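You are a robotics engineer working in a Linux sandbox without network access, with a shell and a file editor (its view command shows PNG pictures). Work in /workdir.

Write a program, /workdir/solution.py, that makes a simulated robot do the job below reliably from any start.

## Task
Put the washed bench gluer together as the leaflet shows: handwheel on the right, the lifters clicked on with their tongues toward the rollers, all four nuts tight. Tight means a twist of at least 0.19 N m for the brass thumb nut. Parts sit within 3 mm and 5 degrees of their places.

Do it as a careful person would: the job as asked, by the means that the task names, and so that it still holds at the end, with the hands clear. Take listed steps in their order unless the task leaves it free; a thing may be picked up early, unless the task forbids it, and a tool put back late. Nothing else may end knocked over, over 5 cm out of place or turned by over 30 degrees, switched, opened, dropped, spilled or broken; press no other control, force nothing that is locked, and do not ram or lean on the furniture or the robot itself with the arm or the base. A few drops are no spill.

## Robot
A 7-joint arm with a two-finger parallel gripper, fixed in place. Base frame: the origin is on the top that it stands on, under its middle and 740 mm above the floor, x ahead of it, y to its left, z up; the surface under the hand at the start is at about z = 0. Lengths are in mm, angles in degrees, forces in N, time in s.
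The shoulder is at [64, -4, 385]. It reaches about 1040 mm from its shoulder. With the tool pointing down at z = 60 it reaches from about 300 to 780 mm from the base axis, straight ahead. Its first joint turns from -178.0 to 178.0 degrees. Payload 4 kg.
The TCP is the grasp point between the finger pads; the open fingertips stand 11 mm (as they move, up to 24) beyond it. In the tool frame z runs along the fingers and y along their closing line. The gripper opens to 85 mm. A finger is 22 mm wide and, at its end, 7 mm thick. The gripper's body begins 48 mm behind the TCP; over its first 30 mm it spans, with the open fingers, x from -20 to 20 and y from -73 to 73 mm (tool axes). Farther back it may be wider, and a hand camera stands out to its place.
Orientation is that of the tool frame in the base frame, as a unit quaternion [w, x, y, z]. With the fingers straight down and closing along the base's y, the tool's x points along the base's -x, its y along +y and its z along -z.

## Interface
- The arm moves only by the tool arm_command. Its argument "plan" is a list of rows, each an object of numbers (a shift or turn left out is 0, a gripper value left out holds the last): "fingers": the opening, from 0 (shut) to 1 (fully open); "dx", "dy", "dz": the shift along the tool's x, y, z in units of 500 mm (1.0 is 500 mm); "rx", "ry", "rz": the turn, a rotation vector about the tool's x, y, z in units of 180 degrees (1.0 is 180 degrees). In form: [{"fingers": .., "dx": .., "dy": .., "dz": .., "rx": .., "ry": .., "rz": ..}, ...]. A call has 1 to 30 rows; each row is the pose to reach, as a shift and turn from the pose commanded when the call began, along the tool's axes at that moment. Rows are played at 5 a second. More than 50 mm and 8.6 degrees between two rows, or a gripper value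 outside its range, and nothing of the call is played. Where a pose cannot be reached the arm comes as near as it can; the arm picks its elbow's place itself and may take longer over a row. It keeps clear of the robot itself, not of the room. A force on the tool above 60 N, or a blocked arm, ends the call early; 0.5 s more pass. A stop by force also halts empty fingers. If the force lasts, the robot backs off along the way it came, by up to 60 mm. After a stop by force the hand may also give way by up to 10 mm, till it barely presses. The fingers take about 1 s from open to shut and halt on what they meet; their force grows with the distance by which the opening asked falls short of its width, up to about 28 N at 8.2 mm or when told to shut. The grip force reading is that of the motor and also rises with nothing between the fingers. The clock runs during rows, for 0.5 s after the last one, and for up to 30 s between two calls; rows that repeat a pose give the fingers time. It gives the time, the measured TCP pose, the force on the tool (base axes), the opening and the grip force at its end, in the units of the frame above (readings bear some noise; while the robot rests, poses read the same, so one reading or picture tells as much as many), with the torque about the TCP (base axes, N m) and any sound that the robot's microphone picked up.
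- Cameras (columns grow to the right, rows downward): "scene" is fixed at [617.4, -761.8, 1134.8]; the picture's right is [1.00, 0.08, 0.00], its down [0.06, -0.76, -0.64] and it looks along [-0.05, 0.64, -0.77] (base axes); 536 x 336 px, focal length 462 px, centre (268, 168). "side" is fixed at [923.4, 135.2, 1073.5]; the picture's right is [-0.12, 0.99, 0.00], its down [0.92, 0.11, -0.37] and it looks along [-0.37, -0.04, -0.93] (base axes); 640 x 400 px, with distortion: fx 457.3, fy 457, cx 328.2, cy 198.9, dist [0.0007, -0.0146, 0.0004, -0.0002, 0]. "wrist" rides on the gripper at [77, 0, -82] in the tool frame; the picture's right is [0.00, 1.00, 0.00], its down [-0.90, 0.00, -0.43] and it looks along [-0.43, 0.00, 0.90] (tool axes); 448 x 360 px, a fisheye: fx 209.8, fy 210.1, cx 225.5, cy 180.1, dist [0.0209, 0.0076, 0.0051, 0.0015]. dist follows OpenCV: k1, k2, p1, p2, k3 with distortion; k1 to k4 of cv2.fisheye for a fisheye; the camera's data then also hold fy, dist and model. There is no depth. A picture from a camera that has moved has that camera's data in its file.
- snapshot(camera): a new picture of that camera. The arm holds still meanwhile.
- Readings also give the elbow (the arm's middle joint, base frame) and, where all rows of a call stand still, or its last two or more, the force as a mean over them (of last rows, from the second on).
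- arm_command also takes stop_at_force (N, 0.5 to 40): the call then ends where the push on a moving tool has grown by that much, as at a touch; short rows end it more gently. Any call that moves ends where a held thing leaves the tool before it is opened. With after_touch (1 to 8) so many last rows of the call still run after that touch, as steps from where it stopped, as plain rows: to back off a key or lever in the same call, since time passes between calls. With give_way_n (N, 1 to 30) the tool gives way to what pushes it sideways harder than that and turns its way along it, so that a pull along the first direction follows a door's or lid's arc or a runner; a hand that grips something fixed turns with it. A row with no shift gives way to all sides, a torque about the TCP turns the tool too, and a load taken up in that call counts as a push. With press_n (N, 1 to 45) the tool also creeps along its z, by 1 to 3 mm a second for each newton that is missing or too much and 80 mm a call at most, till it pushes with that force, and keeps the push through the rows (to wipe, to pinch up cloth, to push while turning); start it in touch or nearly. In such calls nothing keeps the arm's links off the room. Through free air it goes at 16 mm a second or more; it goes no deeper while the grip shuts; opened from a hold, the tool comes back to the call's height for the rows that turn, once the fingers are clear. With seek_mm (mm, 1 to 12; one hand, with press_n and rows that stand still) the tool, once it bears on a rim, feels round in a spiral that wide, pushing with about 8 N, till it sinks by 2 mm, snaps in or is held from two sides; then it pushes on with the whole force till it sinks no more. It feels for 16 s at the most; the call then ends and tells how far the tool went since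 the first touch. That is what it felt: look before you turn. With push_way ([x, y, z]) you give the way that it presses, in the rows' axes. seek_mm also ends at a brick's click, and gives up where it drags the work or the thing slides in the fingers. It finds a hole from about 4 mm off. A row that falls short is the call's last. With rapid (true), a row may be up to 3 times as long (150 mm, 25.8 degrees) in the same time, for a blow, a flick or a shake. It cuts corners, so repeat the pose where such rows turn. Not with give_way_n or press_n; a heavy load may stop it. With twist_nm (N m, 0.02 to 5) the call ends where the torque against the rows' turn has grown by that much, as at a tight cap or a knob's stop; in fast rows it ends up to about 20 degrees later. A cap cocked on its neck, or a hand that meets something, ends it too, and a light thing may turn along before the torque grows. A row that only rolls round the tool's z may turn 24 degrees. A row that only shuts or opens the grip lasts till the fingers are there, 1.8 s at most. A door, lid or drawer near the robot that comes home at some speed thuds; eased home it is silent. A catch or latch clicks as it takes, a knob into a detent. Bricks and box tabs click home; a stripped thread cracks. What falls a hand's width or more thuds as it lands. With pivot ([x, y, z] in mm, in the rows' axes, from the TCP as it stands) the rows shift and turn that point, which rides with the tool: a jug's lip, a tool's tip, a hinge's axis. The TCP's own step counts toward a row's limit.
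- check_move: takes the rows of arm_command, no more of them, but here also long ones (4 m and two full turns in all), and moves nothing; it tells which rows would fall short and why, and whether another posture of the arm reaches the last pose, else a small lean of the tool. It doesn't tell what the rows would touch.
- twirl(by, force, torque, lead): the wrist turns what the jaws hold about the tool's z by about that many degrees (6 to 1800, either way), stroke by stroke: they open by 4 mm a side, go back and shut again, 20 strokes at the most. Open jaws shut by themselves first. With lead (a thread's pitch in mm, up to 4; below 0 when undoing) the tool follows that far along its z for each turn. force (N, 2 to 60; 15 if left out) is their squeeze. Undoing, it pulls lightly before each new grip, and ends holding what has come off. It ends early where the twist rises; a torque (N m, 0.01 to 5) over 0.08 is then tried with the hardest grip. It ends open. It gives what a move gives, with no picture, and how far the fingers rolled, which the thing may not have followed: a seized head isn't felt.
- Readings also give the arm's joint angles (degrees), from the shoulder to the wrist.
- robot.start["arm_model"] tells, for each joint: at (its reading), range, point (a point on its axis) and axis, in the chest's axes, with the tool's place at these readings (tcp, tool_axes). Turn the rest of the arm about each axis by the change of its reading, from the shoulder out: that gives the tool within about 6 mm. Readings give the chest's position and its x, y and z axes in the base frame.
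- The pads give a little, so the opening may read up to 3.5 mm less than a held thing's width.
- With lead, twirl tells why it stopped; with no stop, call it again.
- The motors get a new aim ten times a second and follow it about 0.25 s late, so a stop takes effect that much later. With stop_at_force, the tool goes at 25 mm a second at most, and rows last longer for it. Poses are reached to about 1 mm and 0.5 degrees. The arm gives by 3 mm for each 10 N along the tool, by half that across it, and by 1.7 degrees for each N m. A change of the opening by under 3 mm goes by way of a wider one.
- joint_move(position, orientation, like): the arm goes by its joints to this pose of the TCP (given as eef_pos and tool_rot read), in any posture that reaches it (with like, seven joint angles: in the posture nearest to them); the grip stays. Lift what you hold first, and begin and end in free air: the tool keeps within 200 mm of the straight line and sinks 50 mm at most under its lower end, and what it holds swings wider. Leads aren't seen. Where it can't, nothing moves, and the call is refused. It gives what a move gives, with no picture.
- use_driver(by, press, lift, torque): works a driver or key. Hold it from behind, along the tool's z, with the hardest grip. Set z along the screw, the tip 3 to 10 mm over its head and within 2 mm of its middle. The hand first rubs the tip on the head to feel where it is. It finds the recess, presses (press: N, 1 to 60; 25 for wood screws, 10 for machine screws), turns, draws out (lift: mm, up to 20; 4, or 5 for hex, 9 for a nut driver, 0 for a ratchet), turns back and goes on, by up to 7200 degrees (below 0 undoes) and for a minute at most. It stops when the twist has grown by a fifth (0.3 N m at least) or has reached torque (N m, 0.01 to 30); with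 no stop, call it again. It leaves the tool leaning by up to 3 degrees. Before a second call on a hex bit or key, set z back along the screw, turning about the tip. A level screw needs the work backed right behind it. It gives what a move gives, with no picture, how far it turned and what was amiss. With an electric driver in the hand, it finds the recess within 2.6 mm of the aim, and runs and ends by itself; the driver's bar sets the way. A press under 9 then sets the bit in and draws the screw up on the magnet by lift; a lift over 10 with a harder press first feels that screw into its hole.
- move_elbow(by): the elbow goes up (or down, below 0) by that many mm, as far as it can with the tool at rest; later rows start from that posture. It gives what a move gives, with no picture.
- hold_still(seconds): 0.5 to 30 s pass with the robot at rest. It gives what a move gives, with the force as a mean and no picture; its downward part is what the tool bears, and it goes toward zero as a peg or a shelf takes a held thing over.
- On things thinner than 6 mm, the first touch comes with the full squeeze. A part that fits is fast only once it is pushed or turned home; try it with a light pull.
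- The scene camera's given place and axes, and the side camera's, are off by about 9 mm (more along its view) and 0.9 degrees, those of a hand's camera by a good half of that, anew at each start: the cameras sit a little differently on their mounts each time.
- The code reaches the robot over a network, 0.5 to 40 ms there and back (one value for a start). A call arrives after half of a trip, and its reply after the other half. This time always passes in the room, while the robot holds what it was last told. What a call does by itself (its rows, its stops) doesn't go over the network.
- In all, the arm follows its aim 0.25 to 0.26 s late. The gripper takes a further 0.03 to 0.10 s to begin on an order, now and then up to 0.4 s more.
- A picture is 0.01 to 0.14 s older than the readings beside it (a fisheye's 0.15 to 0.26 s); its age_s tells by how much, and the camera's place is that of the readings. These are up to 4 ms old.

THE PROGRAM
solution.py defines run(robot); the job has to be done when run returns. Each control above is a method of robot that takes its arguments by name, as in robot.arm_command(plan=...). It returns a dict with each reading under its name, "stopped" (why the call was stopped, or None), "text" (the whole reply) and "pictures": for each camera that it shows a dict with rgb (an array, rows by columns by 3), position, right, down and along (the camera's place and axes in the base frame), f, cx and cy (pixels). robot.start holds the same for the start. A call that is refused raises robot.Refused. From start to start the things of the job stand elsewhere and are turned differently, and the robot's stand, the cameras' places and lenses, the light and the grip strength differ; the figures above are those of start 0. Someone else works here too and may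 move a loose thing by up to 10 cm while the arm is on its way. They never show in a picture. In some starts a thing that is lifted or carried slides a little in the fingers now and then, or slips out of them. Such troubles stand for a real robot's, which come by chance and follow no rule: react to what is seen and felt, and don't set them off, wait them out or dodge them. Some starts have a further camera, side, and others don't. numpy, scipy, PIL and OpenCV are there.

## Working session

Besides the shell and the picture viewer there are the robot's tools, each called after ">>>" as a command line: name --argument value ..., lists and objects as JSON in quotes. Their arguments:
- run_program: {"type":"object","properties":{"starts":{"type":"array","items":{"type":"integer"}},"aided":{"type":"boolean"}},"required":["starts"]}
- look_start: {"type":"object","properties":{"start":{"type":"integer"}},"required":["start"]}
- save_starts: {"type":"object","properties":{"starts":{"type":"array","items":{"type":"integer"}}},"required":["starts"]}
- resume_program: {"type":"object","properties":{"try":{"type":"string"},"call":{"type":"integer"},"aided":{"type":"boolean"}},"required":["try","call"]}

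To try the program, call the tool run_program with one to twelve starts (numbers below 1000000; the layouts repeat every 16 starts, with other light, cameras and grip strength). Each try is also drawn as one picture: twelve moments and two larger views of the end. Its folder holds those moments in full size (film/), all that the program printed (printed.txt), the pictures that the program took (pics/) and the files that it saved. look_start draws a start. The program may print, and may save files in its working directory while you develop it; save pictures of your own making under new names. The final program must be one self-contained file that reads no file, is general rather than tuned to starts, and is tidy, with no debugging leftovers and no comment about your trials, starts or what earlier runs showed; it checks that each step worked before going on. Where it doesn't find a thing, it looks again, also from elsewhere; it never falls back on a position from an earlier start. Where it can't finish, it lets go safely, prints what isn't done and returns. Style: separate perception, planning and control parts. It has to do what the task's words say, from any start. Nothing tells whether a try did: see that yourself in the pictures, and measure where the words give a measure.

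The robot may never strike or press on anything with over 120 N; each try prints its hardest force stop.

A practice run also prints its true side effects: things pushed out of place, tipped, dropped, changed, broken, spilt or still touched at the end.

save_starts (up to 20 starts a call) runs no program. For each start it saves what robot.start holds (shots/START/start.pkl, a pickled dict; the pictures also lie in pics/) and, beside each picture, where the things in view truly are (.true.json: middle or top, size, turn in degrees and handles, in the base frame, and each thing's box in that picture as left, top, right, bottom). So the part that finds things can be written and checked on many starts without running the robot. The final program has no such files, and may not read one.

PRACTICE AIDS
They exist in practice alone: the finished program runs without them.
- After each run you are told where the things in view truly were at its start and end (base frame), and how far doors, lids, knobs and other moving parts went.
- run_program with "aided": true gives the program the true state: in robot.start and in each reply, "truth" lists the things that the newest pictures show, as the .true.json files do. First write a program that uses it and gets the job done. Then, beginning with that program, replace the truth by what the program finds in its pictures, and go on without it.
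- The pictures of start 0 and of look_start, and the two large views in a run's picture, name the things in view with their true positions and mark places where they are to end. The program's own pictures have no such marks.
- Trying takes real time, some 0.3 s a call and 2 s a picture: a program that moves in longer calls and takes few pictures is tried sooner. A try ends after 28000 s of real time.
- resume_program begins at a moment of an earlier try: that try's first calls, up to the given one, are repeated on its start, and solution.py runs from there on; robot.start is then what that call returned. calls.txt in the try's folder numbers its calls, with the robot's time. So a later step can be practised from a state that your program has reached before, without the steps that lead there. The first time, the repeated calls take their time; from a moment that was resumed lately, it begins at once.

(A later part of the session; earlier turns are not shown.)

```bash
cd /workdir; ls; wc -l src/*.py; cat build.sh; cat dev/rec.py; cat dev/e8.py
```

```text
build.sh
dev
pics
runs
shots
solution.py
src
src_033
start0
v
    85 src/a_head.py
   133 src/b_shape.py
   229 src/c_parts.py
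   248 src/d_percep.py
   244 src/e_find.py
   124 src/e_search.py
    94 src/f_scene.py
   183 src/g_plan.py
   285 src/h_grasp.py
   165 src/i_control.py
   149 src/j_eyes.py
   391 src/k_job.py
  2330 total
#!/bin/bash
# build.sh [dev files...]
cd /workdir; cat src/*.py "$@" > solution.py; python -c "import ast;ast.parse(open('solution.py').read())" && wc -l solution.py


# ---- dev recorder
import pickle, time, os, sys, traceback, io, glob
np.set_printoptions(suppress=True, precision=2, linewidth=170)
REC = None
TROUBLES = [0, 99]
def log(*a):
    if a[0] == 'CHECKPOINT' and a[1].startswith('done'): TROUBLES[0] = 0
    TROUBLES[0] += a[0] == 'TROUBLE'
    if TROUBLES[0] > TROUBLES[1]: raise RuntimeError(f'gave up: {a}')
    print(f'[{REC.n}]', *[round(float(x), 2) if isinstance(x, (float, np.floating)) else x for x in a])
def show(v, things, name=None, width=None):
    centre = things[0].middle; width = width or max(90, 2.3 * things[0].shape.radius); size = 400
    c = v.project(np.array([centre], float))[0]; k = size / (width * v.focus[0] / np.linalg.norm(v.eye - centre))
    M = np.array([[k, 0, size / 2 - k * c[0]], [0, k, size / 2 - k * c[1]]]); im = cv2.warpAffine(v.rgb, M, (size, size), flags=cv2.INTER_CUBIC).clip(0, 255).astype(np.uint8)
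    for n, t in enumerate(things):
        P, _, w = visible_edges(t.shape, t.T, v, ())
        for u in v.project(apply(t.T, P)) * k + M[:, 2]: cv2.circle(im, tuple((u * 8).round().astype(int)), 5, [(255, 0, 0), (0, 255, 0), (0, 120, 255)][n % 3], -1, cv2.LINE_AA, 3)
    cv2.putText(im, f'{REC.n} {name or ""}', (4, 16), 0, 0.5, (255, 255, 0), 1)
    cv2.imwrite(f'o_{REC.n:04d}{name or ""}.png', im[..., ::-1])
class Rec:
    def __init__(s, robot, verbose=False):
        global REC; REC = s
        s._r = robot; s.start = robot.start; s.Refused = robot.Refused; s.n = 0; s.last = robot.start; s.verbose = verbose; s._hard = []
    def __getattr__(s, name):
        f = getattr(s._r, name)
        def g(**kw):
            try: r = f(**kw)
            except s.Refused as e: print('   REFUSED', name, str(e)[:300]); raise
            s.n += 1
            if name == 'snapshot':
                pickle.dump(dict(pic=r['pictures'][kw['camera']], truth=r.get('truth'), last={k: v for k, v in s.last.items() if k not in ('pictures', 'truth')}), open(f's_{s.n:04d}.pkl', 'wb'))
            elif name == 'check_move':
                if r.get('would fall short'): print(f'   [{s.n}] check:', r['text'][:300].replace('\n', ' '))
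            else:
                s.last = r
                extra = [l for l in r['text'].split('\n') if not l.startswith(('clock', 'eef_pos', 'tool_rot', 'force', 'wrist_torque', 'gripper_width', 'grip_force', 'joint angles', 'elbow', 'chest', 'joints allow', 'truth', 'mean force'))]
                hard = [l for l in extra if l.startswith(('hardest', 'stops so'))]
                if hard == getattr(s, '_hard', None): extra = [l for l in extra if l not in hard]
                s._hard = hard
                if s.verbose or r['stopped'] or extra:
                    print(f"   [{s.n}] {name[:8]} {len(kw.get('plan', []))} { {k: v for k, v in kw.items() if k != 'plan'} } t={r['clock']} p={r['eef_pos']} f={r['force']} m={r['wrist_torque']} w={r['gripper_width']} q7={round(r['joint angles'][6])}", ' | '.join(extra).replace('the force on the tool changed by as much as was asked; the commanded pose now lies on the row\'s line, as far al', 'TOUCH')[:300])
            return r
        return g
_OBJ = {k: v for k, v in globals().items() if isinstance(v, Kind)}
_OBJ.update({k + '.shape': v.shape for k, v in list(_OBJ.items())})
_OBJ.update({f'{k}.grip{i}': g for k, v in list(_OBJ.items()) if isinstance(v, Kind) for i, g in enumerate(v.grips)})
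_OBJ.update({c.__name__: c for c in list(globals().values()) if isinstance(c, type) and c.__module__ == Thing.__module__})
_OBJ.update({f'seat{i}': s for i, s in enumerate(SEATS)})
_IDS = {id(v): k for k, v in _OBJ.items()}
class _P(pickle.Pickler):
    def persistent_id(s, o):
        if isinstance(o, (View, Rec)): return 'none'
        return _IDS.get(id(o))
class _U(pickle.Unpickler):
    def persistent_load(s, k): return _OBJ.get(k)
def checkpoint(job, tag, **extra):
    job.arm.call('hold_still', seconds=0.5)
    with open(f'c_{REC.n:04d}_{tag}.pkl', 'wb') as f:
        pickle.dump(dict(n=REC.n, pos=job.arm.reply['eef_pos'], clock=job.arm.reply['clock'], q=job.arm.reply['joint angles']), f)
        _P(f).dump((job, extra))
    log('CHECKPOINT', tag)
def restore(robot):
    best = None
    for p in sorted(glob.glob('/workdir/runs/*/c_*.pkl')):
        h = pickle.load(open(p, 'rb'))
        d = np.linalg.norm(np.subtract(h['pos'], robot.start['eef_pos'])) + np.abs(np.subtract(h['q'], robot.start['joint angles'])).sum() + abs(h['clock'] - robot.start['clock'])
        if best is None or d <= best[0]: best = d, p
    with open(best[1], 'rb') as f:
        h = pickle.load(f); job, extra = _U(f).load()
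    robot.n = h['n']; job.arm.robot = robot; job.arm.note(robot.start); log('RESTORED', best)
    return job, extra
def dev(main):
    def run(robot):
        out = sys.stdout; sys.stdout = open('log.txt', 'w', buffering=1); t0 = time.time(); r = Rec(robot); end = 'ok'
        try: end = main(r) or end
        except Exception as e: traceback.print_exc(file=sys.stdout); end = repr(e)
        sys.stdout = out; print(end, 'real', round(time.time() - t0), 'calls', r.n)
    return run
class _PV(pickle.Pickler):
    def persistent_id(s, o): return 'none' if isinstance(o, Rec) else _IDS.get(id(o))
def dump(**kw):
    for v in [x for x in kw.get('views', [])] + [x for p in kw.get('pairs', []) for x in p]: v.__dict__.pop('slopes', None)
    import copy
    for k in ('known',): kw[k] = [copy.copy(t) for t in kw[k]]
    kw['frame'] = copy.copy(kw['frame'])
    for t in kw['known'] + [kw['frame']]: t.view = None
    with open(f'd_{REC.n:04d}.pkl', 'wb') as f: _PV(f).dump(kw)
def drop_test(seats, seed=0, stop=True):
    """Practice: lets go of the part once per listed seat somewhere over the frame."""
    rng = np.random.default_rng(seed); left = set(seats); insert = Job.insert
    def patched(job, seat, goal):
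        i = SEATS.index(seat)
        if i in left:
            left.discard(i); hand, arm = job.hand, job.arm
            path = job.planner.space().route(arm.T, hand.tool_for(goal, seat.entry + 25), hand.hold.grip.width, hand.hold.load, arm.reply['joint angles'][6])
            at = lambda T: apply(inverse(job.scene.frame.T) @ T @ hand.hold.in_hand, seat.kind.middle)
            over = [T for T in path if abs(at(T)[0]) < 100 and -75 < at(T)[1] < 62] or path[-1:]
            T = shifted(over[rng.integers(len(over))], np.r_[rng.normal(size=2) * 4, 2])
            arm.travel(T, job.planner.space(), hand.hold.grip.width, hand.hold.load, 30.0)
            log('DROP', seat.kind.name, at(arm.T)); arm.set_fingers(min(hand.hold.grip.width + 16, 85)); arm.set_fingers(0)
            raise Trouble('dropped for practice')
        return insert(job, seat, goal)
    Job.insert = patched

@dev
def run(robot):
    extra = {}
    if robot.start['clock'] < 1:
        job = Job(robot)
        job.get_to_know_bench()
        log('frame', job.scene.frame.T[:3, 3], yaw_of(job.scene.frame.T), 'mount', job.eyes.mount[:3, 3], job.eyes.offset)
        log([(t.kind.name.split()[-1], round(float(t.score), 2)) for t in job.scene.fixed[3:] + job.scene.loose])
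        checkpoint(job, 'survey')
    else:
        job, extra = restore(robot)
    job.scene.__dict__.setdefault("dropped", set())
    job.eyes.overviews = []
    s = int(os.getcwd().split('start')[-1].split('_')[0]); drop_test(DROPS(s), s + SEED)
    if QUICK:
        Job.screw_down = lambda s, nut: setattr(nut, 'T', shifted(nut.T, 7.5 * Z)); Job.tighten = lambda s: None
    for seat in SEATS[len(job.scene.fitted):UPTO]:
        job.fit(seat)
        checkpoint(job, f'done{SEATS.index(seat)}')
    if not QUICK: job.look_over()
    job.stand_clear()
    return f'ok {job.flaws}'
UPTO, QUICK = 9, True
DROPS, SEED = (lambda s: (0, 1, 5, 8)), 0
TROUBLES[1] = 5
```

```bash
cd /workdir; cat src/a_head.py src/b_shape.py src/c_parts.py
```

```text
"""Puts the bench gluer together: trough, glue roller, lifters, feed table, blocks, feed roller, straps, nuts.

Lengths are in mm.  A pose is a 4 x 4 matrix.  The file has four parts: models, perception, planning, control.
"""
import contextlib
import functools
import itertools
import re

import cv2
import numpy as np
from scipy.ndimage import gaussian_filter
from scipy.optimize import least_squares
from scipy.spatial import ConvexHull, cKDTree
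from scipy.spatial.transform import Rotation

X, Y, Z = np.eye(3)


def unit(v):
    v = np.asarray(v, float)
    return v / (np.linalg.norm(v, axis=-1, keepdims=True) + 1e-12)


def turn(rotvec):
    return cv2.Rodrigues(np.asarray(rotvec, float))[0]


def turn_about(axis, degrees):
    return turn(np.asarray(axis, float) * np.radians(degrees))


def rotvec_of(R):
    return Rotation.from_matrix(R).as_rotvec()


def pose(p=(0, 0, 0), R=None):
    T = np.eye(4)
    T[:3, 3] = p
    if R is not None:
        T[:3, :3] = R
    return T


def flat_pose(x, y, z=0.0, yaw=0.0):
    return pose((x, y, z), turn_about(Z, yaw))


def inverse(T):
    return pose(-T[:3, :3].T @ T[:3, 3], T[:3, :3].T)


def apply(T, P):
    return np.asarray(P, float) @ T[:3, :3].T + T[:3, 3]


def shifted(T, d):
    return pose(T[:3, 3] + d, T[:3, :3])


def yaw_of(T):
    return np.degrees(np.arctan2(T[1, 0], T[0, 0]))


def angle_between(A, B):
    return np.degrees(np.linalg.norm(rotvec_of(A[:3, :3].T @ B[:3, :3])))


def distance(A, B):
    return np.linalg.norm(A[:3, 3] - B[:3, 3])


def degrees_apart(u, v):
    return np.degrees(np.arccos(np.clip(u @ v, -1, 1)))


def between(A, B, t):
    """The pose a share t of the way from A to B."""
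    R = A[:3, :3] @ turn(t * rotvec_of(A[:3, :3].T @ B[:3, :3]))
    return pose((1 - t) * A[:3, 3] + t * B[:3, 3], R)


def ramp(x, low, high):
    return np.clip((x - low) / (high - low), 0, 1)


# ====================================================================== models

class Box:
    """A convex solid with eight corners, indexed by their side in x, y and z."""

    def __init__(self, xs, ys, zs, paint="grey", corners=None):
        self.paint = paint
        c = np.array(list(itertools.product(sorted(xs), sorted(ys), sorted(zs))), float)
        self.corners = c if corners is None else corners(c)
        grid = self.corners.reshape(2, 2, 2, 3)
        self.faces = [np.moveaxis(grid, a, 0)[s] for a in range(3) for s in (0, 1)]
        middle = self.corners.mean(0)
        normals = unit([np.cross(f[1, 1] - f[0, 0], f[1, 0] - f[0, 1]) for f in self.faces])
        centres = np.array([f.mean((0, 1)) for f in self.faces])
        self.normals = normals * np.sign(((centres - middle) * normals).sum(1))[:, None]
        self.offsets = (centres * self.normals).sum(1)
        self.wire = np.vstack([self.corners] + [P for P, _ in self.edges(25.0)])

    def edges(self, step):
        grid = self.corners.reshape(2, 2, 2, 3)
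        for axis in range(3):
            first, last = np.moveaxis(grid, axis, 0).reshape(2, 4, 3)
            for a, b in zip(first, last):
                n = int(np.linalg.norm(b - a) / step + 0.37)
                if n:
                    yield a + (np.arange(n)[:, None] + 0.5) / n * (b - a), np.tile(unit(b - a), (n, 1))

    def skin(self, step):
        for f, normal in zip(self.faces, self.normals):
            n, m = (max(1, int(np.linalg.norm(e - f[0, 0]) / step + 0.6)) for e in (f[1, 0], f[0, 1]))
            u, v = (g.reshape(-1, 1) for g in np.meshgrid((np.arange(n) + 0.5) / n, (np.arange(m) + 0.5) / m))
            P = (1 - u) * ((1 - v) * f[0, 0] + v * f[0, 1]) + u * ((1 - v) * f[1, 0] + v * f[1, 1])
            yield P, np.tile(normal, (len(P), 1))


class Rod:
    """A cylinder along one of the model's axes."""

    def __init__(self, axis, through, span, radius, paint="steel"):
        self.paint, self.radius = paint, radius
        self.axis, self.u, self.v = np.roll(np.eye(3), -axis, 0)
        base = np.insert(np.array(through, float), axis, 0.0)
        self.ends = np.array([base + s * self.axis for s in sorted(span)])
        ring = self.ring(12)
        self.normals = np.vstack([ring, -self.axis, self.axis])
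        self.offsets = np.r_[ring @ base + 0.966 * radius, -min(span), max(span)]
        self.corners = self.wire = np.vstack([e + radius * ring for e in self.ends])

    def ring(self, n):
        a = np.arange(n)[:, None] * 2 * np.pi / n
        return np.cos(a) * self.u + np.sin(a) * self.v

    def stations(self, step):
        n = max(1, int(np.linalg.norm(self.ends[1] - self.ends[0]) / step + 0.37))
        return self.ends[0] + (np.arange(n)[:, None] + 0.5) / n * (self.ends[1] - self.ends[0])

    def edges(self, step):
        ring = self.ring(max(12, int(2 * np.pi * self.radius / step + 0.37)))
        for end in self.ends:
            yield end + self.radius * ring, np.cross(self.axis, ring)

    def outline(self, eye, step):
        """The two lines along which the mantle is seen edge-on from eye."""
        off = eye - self.ends[0]
        off = off - (off @ self.axis) * self.axis
        c = min(self.radius / (np.linalg.norm(off) + 1e-9), 0.99)
        toward = unit(off)
        P = self.stations(step)
        for side in (1, -1):
            n = c * toward + side * np.sqrt(1 - c * c) * np.cross(self.axis, toward)
            yield P + self.radius * n, np.tile(self.axis, (len(P), 1))

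    def skin(self, step):
        ring = self.ring(max(8, int(2 * np.pi * self.radius / step)))
        for p in self.stations(step):
            yield p + self.radius * ring, ring
        for end, sign in zip(self.ends, (-1, 1)):
            yield end + 0.7 * self.radius * ring, np.tile(sign * self.axis, (len(ring), 1))


class Shape:
    """A rigid thing: convex solids, and upright bores as (x, y, z of both mouths, radius)."""

    def __init__(self, solids, bores=(), step=3.0):
        self.solids, self.bores, self.step = solids, bores, step
        width = max(len(s.offsets) for s in solids)
        pick = [np.minimum(np.arange(width), len(s.offsets) - 1) for s in solids]
        self.normals = np.array([s.normals[i] for s, i in zip(solids, pick)])
        self.offsets = np.array([s.offsets[i] for s, i in zip(solids, pick)])
        self.corners = np.vstack([s.corners for s in solids])
        self.low, self.high = self.corners.min(0), self.corners.max(0)
        self.radius = np.linalg.norm(self.corners, axis=1).max()
        P, T = (np.vstack(a) for a in zip(*[e for s in solids for e in s.edges(step)]))
        keep = self.on_crease(P, T)
        mouths = [e for x, y, zs, r in bores for e in Rod(2, (x, y), zs, r).edges(step)]
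        self.points = np.vstack([P[keep]] + [e[0] for e in mouths])
        self.tangents = np.vstack([T[keep]] + [e[1] for e in mouths])
        skins = [(P, N, [s.paint] * len(P)) for s in solids for P, N in s.skin(1.5 * step)]
        P, N, paint = (np.concatenate(a) for a in zip(*skins))
        keep = self.clearance(P + 0.3 * N) > 0.1
        for x, y, _, r in bores:
            keep &= np.hypot(P[:, 0] - x, P[:, 1] - y) > r + 1.0
        self.skin, self.skin_normals, self.paint = P[keep], N[keep], paint[keep]
        self.hull = np.vstack([self.skin, self.points, self.corners])

    def clearance(self, P):
        """A lower bound of each point's distance from the shape; below 0 inside it."""
        P = np.asarray(P, float)
        d = (P @ self.normals.reshape(-1, 3).T).reshape(len(P), *self.offsets.shape) - self.offsets
        return np.max([d.max(2).min(1)] + [r - np.hypot(P[:, 0] - x, P[:, 1] - y) for x, y, _, r in self.bores], 0)

    def on_crease(self, P, T):
        """Tells true edges from seams where solids meet flush or lie inside each other."""
        u = unit(np.cross(T, np.eye(3)[np.abs(T).argmin(1)]))
        v = np.cross(T, u)
        angles = (np.arange(8) + 0.5) * np.pi / 4
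        inside = sum(self.clearance(P + 0.25 * (np.cos(a) * u + np.sin(a) * v)) < 0 for a in angles)
        return (inside != 4) & (inside < 8)

    def edges(self, eye):
        lines = [e for s in self.solids if isinstance(s, Rod) for e in s.outline(eye, self.step)]
        return np.vstack([self.points] + [e[0] for e in lines]), np.vstack([self.tangents] + [e[1] for e in lines])

    def hides(self, eye, P, grow=-0.15):
        """Which points lie behind or in the shape, seen from eye."""
        gap = self.offsets + grow - self.normals @ eye
        rate = ((P - eye) @ self.normals.reshape(-1, 3).T).reshape(len(P), *gap.shape)
        t = gap / np.where(np.abs(rate) < 1e-9, 1e-9, rate)
        enter = np.where(rate <= -1e-9, t, 0.0).max(2)
        leave = np.where(rate > -1e-9, t, 1.0).min(2)
        return (np.maximum(enter, 0.0) < np.minimum(leave, 1.0)).any(1)


def frame_shape():
    """Origin on the bench under the rollers' axis; x to the right, y to the back."""
    solids = [Box((-107, 107), (-73.2, 57.3), (0, 10.4)), Box((-75, 75), (41, 49), (42.5, 57.8))]
    for k in (1, -1):
        wall = (70 * k, 85.8 * k)
        solids += [Box(wall, (-40.2, 53.8), (10.4, 43)), Box(wall, (-40.2, -5.5), (43, 52)),
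                   Box(wall, (5.5, 53.8), (43, 52)), Box(wall, (-71.8, -40.2), (10.4, 63)),
                   Rod(2, (78 * k, -56), (63, 72), 2.9), Box((-60, 60), (29.3 * k, 32.2 * k), (10.4, 16.5))]
        solids += [Rod(2, (78 * k, y), (52, 115), 3.8) for y in (-26, 26)]
        solids += [Box((x + 7.9 * k, x + 11.4 * k), (38.3, 51.5), (43, 62)) for x in (-42, 0, 42)]
    return Shape(solids, step=3.5)


def leaflet_shape():
    def sheet(foot):
        return Box((-215, 215), (0, 1), (0, 265), "paper",
                   lambda c: c + np.where(c[:, 2:] > 0, 55, foot) * Y)
    return Shape([sheet(-96), sheet(96)], step=9.0)


def trough_shape():
    def draft(c):
        return c * np.where(c[:, 2:] < 3, (0.985, 0.964, 1), 1)
    walls = [Box((-68.5, 68.5), (28 * k, 26.4 * k), (2, 28), corners=draft) for k in (1, -1)]
    ends = [Box((68.5 * k, 66.9 * k), (-26.4, 26.4), (2, 28), corners=draft) for k in (1, -1)]
    shape = Shape([Box((-68.5, 68.5), (-28, 28), (0, 2), corners=draft)] + walls + ends)
    straight = (np.abs(shape.points[:, :2]) < (62, 22)).any(1)
    shape.points, shape.tangents = shape.points[straight], shape.tangents[straight]
    return shape


def roller_shape(radius, collar, shaft, paint, wheel=()):
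    return Shape([Rod(0, (0, 0), (-59.6, 59.6), radius, paint), Rod(0, (0, 0), (-68.4, 68.4), collar),
                  Rod(0, (0, 0), (-89.5, 89.5), shaft), *wheel])


def lifter_shape():
    def taper(c):
        c[:, 2] = np.where(c[:, 1] < -20, np.where(c[:, 2] > 18, 18.8, 18.0), c[:, 2])
        return c
    legs = [Box((-7, 7), (4 * k, 10 * k), (0, 10.5), "white") for k in (1, -1)]
    return Shape([Box((-7, 7), (-10, 10), (10.5, 24), "white"), *legs,
                  Box((-5, 5), (-31, -10), (14, 21.3), "white", taper)], step=1.5)


def table_shape():
    fences = [Box((44.7 * k, 51.2 * k), (-16, 25.5), (5.3, 18.8)) for k in (1, -1)]
    plate = [Box((-86.8, 86.8), (-16, 14.8), (0, 5.3)), Box((-61.8, 61.8), (14.8, 38.8), (0, 5.3))]
    return Shape(plate + fences, [(x, 0, (0, 5.3), 3.4) for x in (-78, 78)])


def block_shape():
    halves = [Box((-7.9, 7.9), (4.2 * k, 34.8 * k), (25, 34), "blue") for k in (1, -1)]
    return Shape([Box((-7.9, 7.9), (-34.8, 34.8), (0, 25), "blue"), *halves],
                 [(0, y, (0, 34), 4.5) for y in (-26, 26)], 2.0)


def strap_shape():
    return Shape([Box((-7.9, 7.9), (-34.9, 34.9), (0, 11.9), "black")],
                 [(0, y, (0, 11.9), 4.5) for y in (-26, 26)], 2.0)


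def nut_shape():
    return Shape([Rod(2, (0, 0), (0, 12), 12.1, "brass")], [(0, 0, (0, 12), 4.3)], 2.0)


def rest_shape(inner, outer, half, height, bar, bar_height):
    cheeks = [Box((inner * k, outer * k), (-half, half), (0, height), "wood") for k in (1, -1)]
    return Shape(cheeks + [Box((-inner, inner), (-bar, bar), (0, bar_height), "wood")])


def fingertip(opening):
    """How far the fingertips stand beyond the TCP; they swing forward as they shut."""
    return np.sqrt(57.5 ** 2 - (opening / 2 - 5.5) ** 2) - 33.0


def hand_solids(opening):
    """The gripper and its camera in the tool frame."""
    tip, half = fingertip(opening), opening / 2
    solids = []
    for k in (1, -1):
        def link(thickness, near, far):
            def lean(c):
                back = c[:, 2] < tip - 60
                c[back, 1] = k * np.where(np.abs(c[back, 1]) > half + 10, far, 5)
                return c
            return Box((-thickness, thickness), (k * half, k * near), (-72, tip - 44), corners=lean)
        solids += [Box((-11, 11), (k * half, k * (half + 7.5)), (tip - 38, tip)),
                   Box((-7.5, 7.5), (k * (half + 7.5), k * (half + 14.5)), (tip - 44, tip - 6)),
                   Box((-15, 15), (k * half, k * (half + 17)), (tip - 46, tip - 38)),
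                   link(19.5, half + 22, 34), link(14, half + 34, 66 + 0.07 * opening),
                   Box((-19.5, 19.5), (0, k * (66 + 0.09 * opening)), (-100, -72))]
    return solids + [Box((-32, 32), (-30, 30), (-85, -50)), Box((-58, 40), (-44, 44), (-135, -80)),
                     Box((40, 103), (-17, 17), (-135, -84)), Box((-48, 48), (-48, 48), (-300, -135))]


@functools.lru_cache(maxsize=None)
def _hand_shape(opening):
    return Shape(hand_solids(opening), step=8.0)


def hand_shape(opening):
    return _hand_shape(int(round(opening)))


class Grip:
    """Two opposite faces to hold: the closing axis, the box between the faces, and how deep the pads must reach."""

    def __init__(self, axis, low, high, cost=0.0, shifts=(0,), least=6.0):
        self.axis, self.cost, self.shifts, self.least = np.eye(3)[axis], cost, shifts, least
        self.centre, self.half = np.add(low, high) / 2, np.subtract(high, low) / 2
        self.width = 2 * self.half[axis]


class Kind:
    """A sort of thing: its shape and paint, the turns that leave it the same, how it may lie and be held."""

    def __init__(self, name, shape, paint, count=1, twins=(), spin=None, heights=(0.0,), falls=(), grips=()):
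        self.name, self.shape, self.paint, self.count = name, shape, paint, count
        self.spin, self.heights, self.grips = spin, heights, grips
        self.middle = (shape.low + shape.high) / 2 if spin is None else (shape.low + shape.high) / 2 * Z
        self.twins = [np.eye(4)] + [self.turned(axis, 180) for axis in twins]
        self.turns_alike = spin is Z or any(axis is Z for axis in twins)
        self.lies = [pose((*-self.middle[:2], heights[0]))] + [self.lying(self.turned(*fall)) for fall in falls]
        self.distinct_lies = len(self.lies) - (spin is Z)  # a disc looks the same upside down

    @property
    def length(self):
        return np.ptp(self.shape.corners, axis=0).max()

    def turned(self, axis, degrees):
        return pose(self.middle, turn_about(axis, degrees)) @ pose(-self.middle)

    def lying(self, T):
        """T, shifted so that the thing rests on the bench with its middle over the origin."""
        return shifted(T, (*-self.middle[:2], -apply(T, self.shape.corners)[:, 2].min()))


FRAME = Kind("frame", frame_shape(), "grey")
LEAFLET = Kind("leaflet", leaflet_shape(), "paper")
ROLLER_REST = Kind("roller rest", rest_shape(70, 86, 54, 28, 7, 10), "wood", twins=[Z])
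TABLE_REST = Kind("feed table rest", rest_shape(30, 40, 38, 12, 7, 8), "wood", twins=[Z])
TROUGH = Kind("glue trough", trough_shape(), "grey", twins=[Z], falls=[(X, 90), (Y, 90), (X, 180)],
              grips=[Grip(1, (-60, y - 1, 2.5), (60, y + 1, 28), 0, (0, -20, 20), 14) for y in (-27, 27)]
              + [Grip(0, (x - 1, -24, 2.5), (x + 1, 24, 28), 6, least=16) for x in (-67.4, 67.4)]
              + [Grip(axis, (-68, -28, 0), (68, 28, 28), axis ** 2, (0, -20, 20, -45, 45), 10) for axis in (1, 2)])
GLUE_ROLLER = Kind("glue roller", roller_shape(20, 8, 4.9, "brass", [Rod(0, (0, 0), (89, 101), 20.2, "black")]),
                   "brass", spin=X, heights=(25.0, 20.0),
                   grips=[Grip(1, (-55, -20, -12.5), (59, 20, 12.5), 0, (0, -12, 12), 18)])
LIFTER = Kind("sheet lifter", lifter_shape(), "white", 3, falls=[(Y, 90), (Y, -90), (Y, 180), (X, -90)],
              grips=[Grip(0, (-7, -10, 0), (7, 10, 24), 0, (0, -3, 3, -6, 6)), Grip(1, (-5, -31, 8), (5, 10, 24), 8, least=9),
                     Grip(2, (-7, -10, 0), (7, 10, 24), 2)])
TABLE = Kind("feed table", table_shape(), "grey", heights=(12.0, 0.0), falls=[(Y, 180)],
             grips=[Grip(1, (-28, -16, -8), (28, 38.8, 5.3), least=4), Grip(2, (-28, -16, 0), (28, 38.8, 5.3), 5, least=10)]
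             + [Grip(0, (x - 3.25, -16, 4.3), (x + 3.25, 25.5, 18.8), 1, (0, -8, 8), 9) for x in (-47.95, 47.95)])
BLOCK = Kind("bearing block", block_shape(), "blue", 2, twins=[Z], falls=[(Y, 90), (Y, 180), (X, 90)],
             grips=[Grip(0, (-7.9, -35, 0), (7.9, 35, 34), 0, (0, -18, 18), 11), Grip(1, (-8, -34.8, 0), (8, 34.8, 34), 3),
                    Grip(2, (-8, -35, 0), (8, 35, 34), 3)])
FEED_ROLLER = Kind("feed roller", roller_shape(12, 7, 4, "red"), "red", twins=[Z], spin=X, heights=(24.0, 12.0),
                   grips=[Grip(1, (-59, -12, -12), (59, 12, 12), 0, (0, -15, 15), 16)])
STRAP = Kind("top strap", strap_shape(), "black", 2, twins=[Z, X, Y], falls=[(Y, 90)],
             grips=[Grip(0, (-7.9, -35, 0), (7.9, 35, 11.9), 0, (0, -18, 18)), Grip(1, (-8, -34.9, 0), (8, 34.9, 11.9), 3),
                    Grip(2, (-7.9, -35, 0), (7.9, 35, 11.9), 3)])
NUT = Kind("thumb nut", nut_shape(), "brass", 4, spin=Z, falls=[(X, 90), (X, 180)],
           grips=[Grip(1, (-12, -12.1, 0), (12, 12.1, 12), 0, (0, -3.5, 3.5)), Grip(2, (-12, -12, 0), (12, 12, 12), 3, least=10)])
PARTS = (TROUGH, GLUE_ROLLER, LIFTER, TABLE, BLOCK, FEED_ROLLER, STRAP, NUT)
STAND = Kind("robot's stand", Shape([Box((-128, 128), (-128, 228), (0, 102)), Rod(2, (60, 0), (102, 440), 55)], step=9.0), "")
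POST = Kind("robot's post", Shape([Rod(2, (0, 0), (102, 130), 45), Rod(2, (0, 0), (130, 900), 30)], step=9.0), "")


class Seat:
    """A part's place on the frame.

    entry: how far above it the part first meets its guides; stop: how far above it the part comes to rest
    without being turned; lean: how far the tool may lean; asides: shifts to the right at which to feel for the way in.
    """

    def __init__(self, kind, place, entry, lean=0, stop=0.0, asides=(0.0,)):
        self.kind, self.place, self.entry, self.lean, self.stop, self.asides = kind, pose(place), entry, lean, stop, asides


SEATS = ([Seat(TROUGH, (0, 0, 10.4), 42, 25, asides=(0.0, 1.8, -1.8)), Seat(GLUE_ROLLER, (0, 0, 48), 9, 35)]
         + [Seat(LIFTER, (x, 45, 48), 14) for x in (0, -42, 42)] + [Seat(TABLE, (0, -56, 63), 9, 20)]
         + [Seat(BLOCK, (x, 0, 52), 63) for x in (-78, 78)] + [Seat(FEED_ROLLER, (0, 0, 81), 9, 35)]
         + [Seat(STRAP, (x, 0, 86), 29) for x in (-78, 78)]
         + [Seat(NUT, (x, y, 98), 17, stop=8.0) for x, y in ((-78, 26), (78, -26), (78, 26), (-78, -26))])
THREAD_PITCH, TIGHT_TWIST = 1.25, 0.19


class Thing:
    """One thing of a kind at a pose in the base frame, with how well a view bears it out."""

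    def __init__(self, kind, T, score=1.0, view=None):
        self.kind, self.T, self.score, self.view = kind, T, score, view
        self.shape, self.setbacks, self.missed_from = kind.shape, 0, []

    @property
    def trust(self):
        return self.score - 0.2 * self.setbacks

    @property
    def middle(self):
        return apply(self.T, self.kind.middle)


def gap(shape, T, thing, horizon):
    """The least distance between a shape at T and a thing, up to horizon."""
    into = inverse(thing.T) @ T
    if np.linalg.norm(into[:3, 3]) > shape.radius + thing.shape.radius + horizon:
        return horizon
    low, high = thing.shape.low - horizon, thing.shape.high + horizon
    corners = apply(into, shape.corners)
    if (corners.min(0) > high).any() or (corners.max(0) < low).any():
        return horizon
    P = apply(into, shape.hull)
    P = P[((P > low) & (P < high)).all(1)]
    if not len(P):
        return horizon
    Q = apply(inverse(into), thing.shape.hull)
    Q = Q[((Q > shape.low - horizon) & (Q < shape.high + horizon)).all(1)]
    return min(thing.shape.clearance(P).min(), shape.clearance(Q).min(initial=horizon))


def overlaps(thing, others):
    """Whether a good share of a thing would lie inside another one, or that one inside it."""
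    def share(a, b):
        return np.mean(b.shape.clearance(apply(inverse(b.T) @ a.T, a.shape.skin)) < 1.0)
    return any(max(share(thing, t), share(t, thing)) > 0.3 for t in others if gap(thing.shape, thing.T, t, 1) < 0)
```

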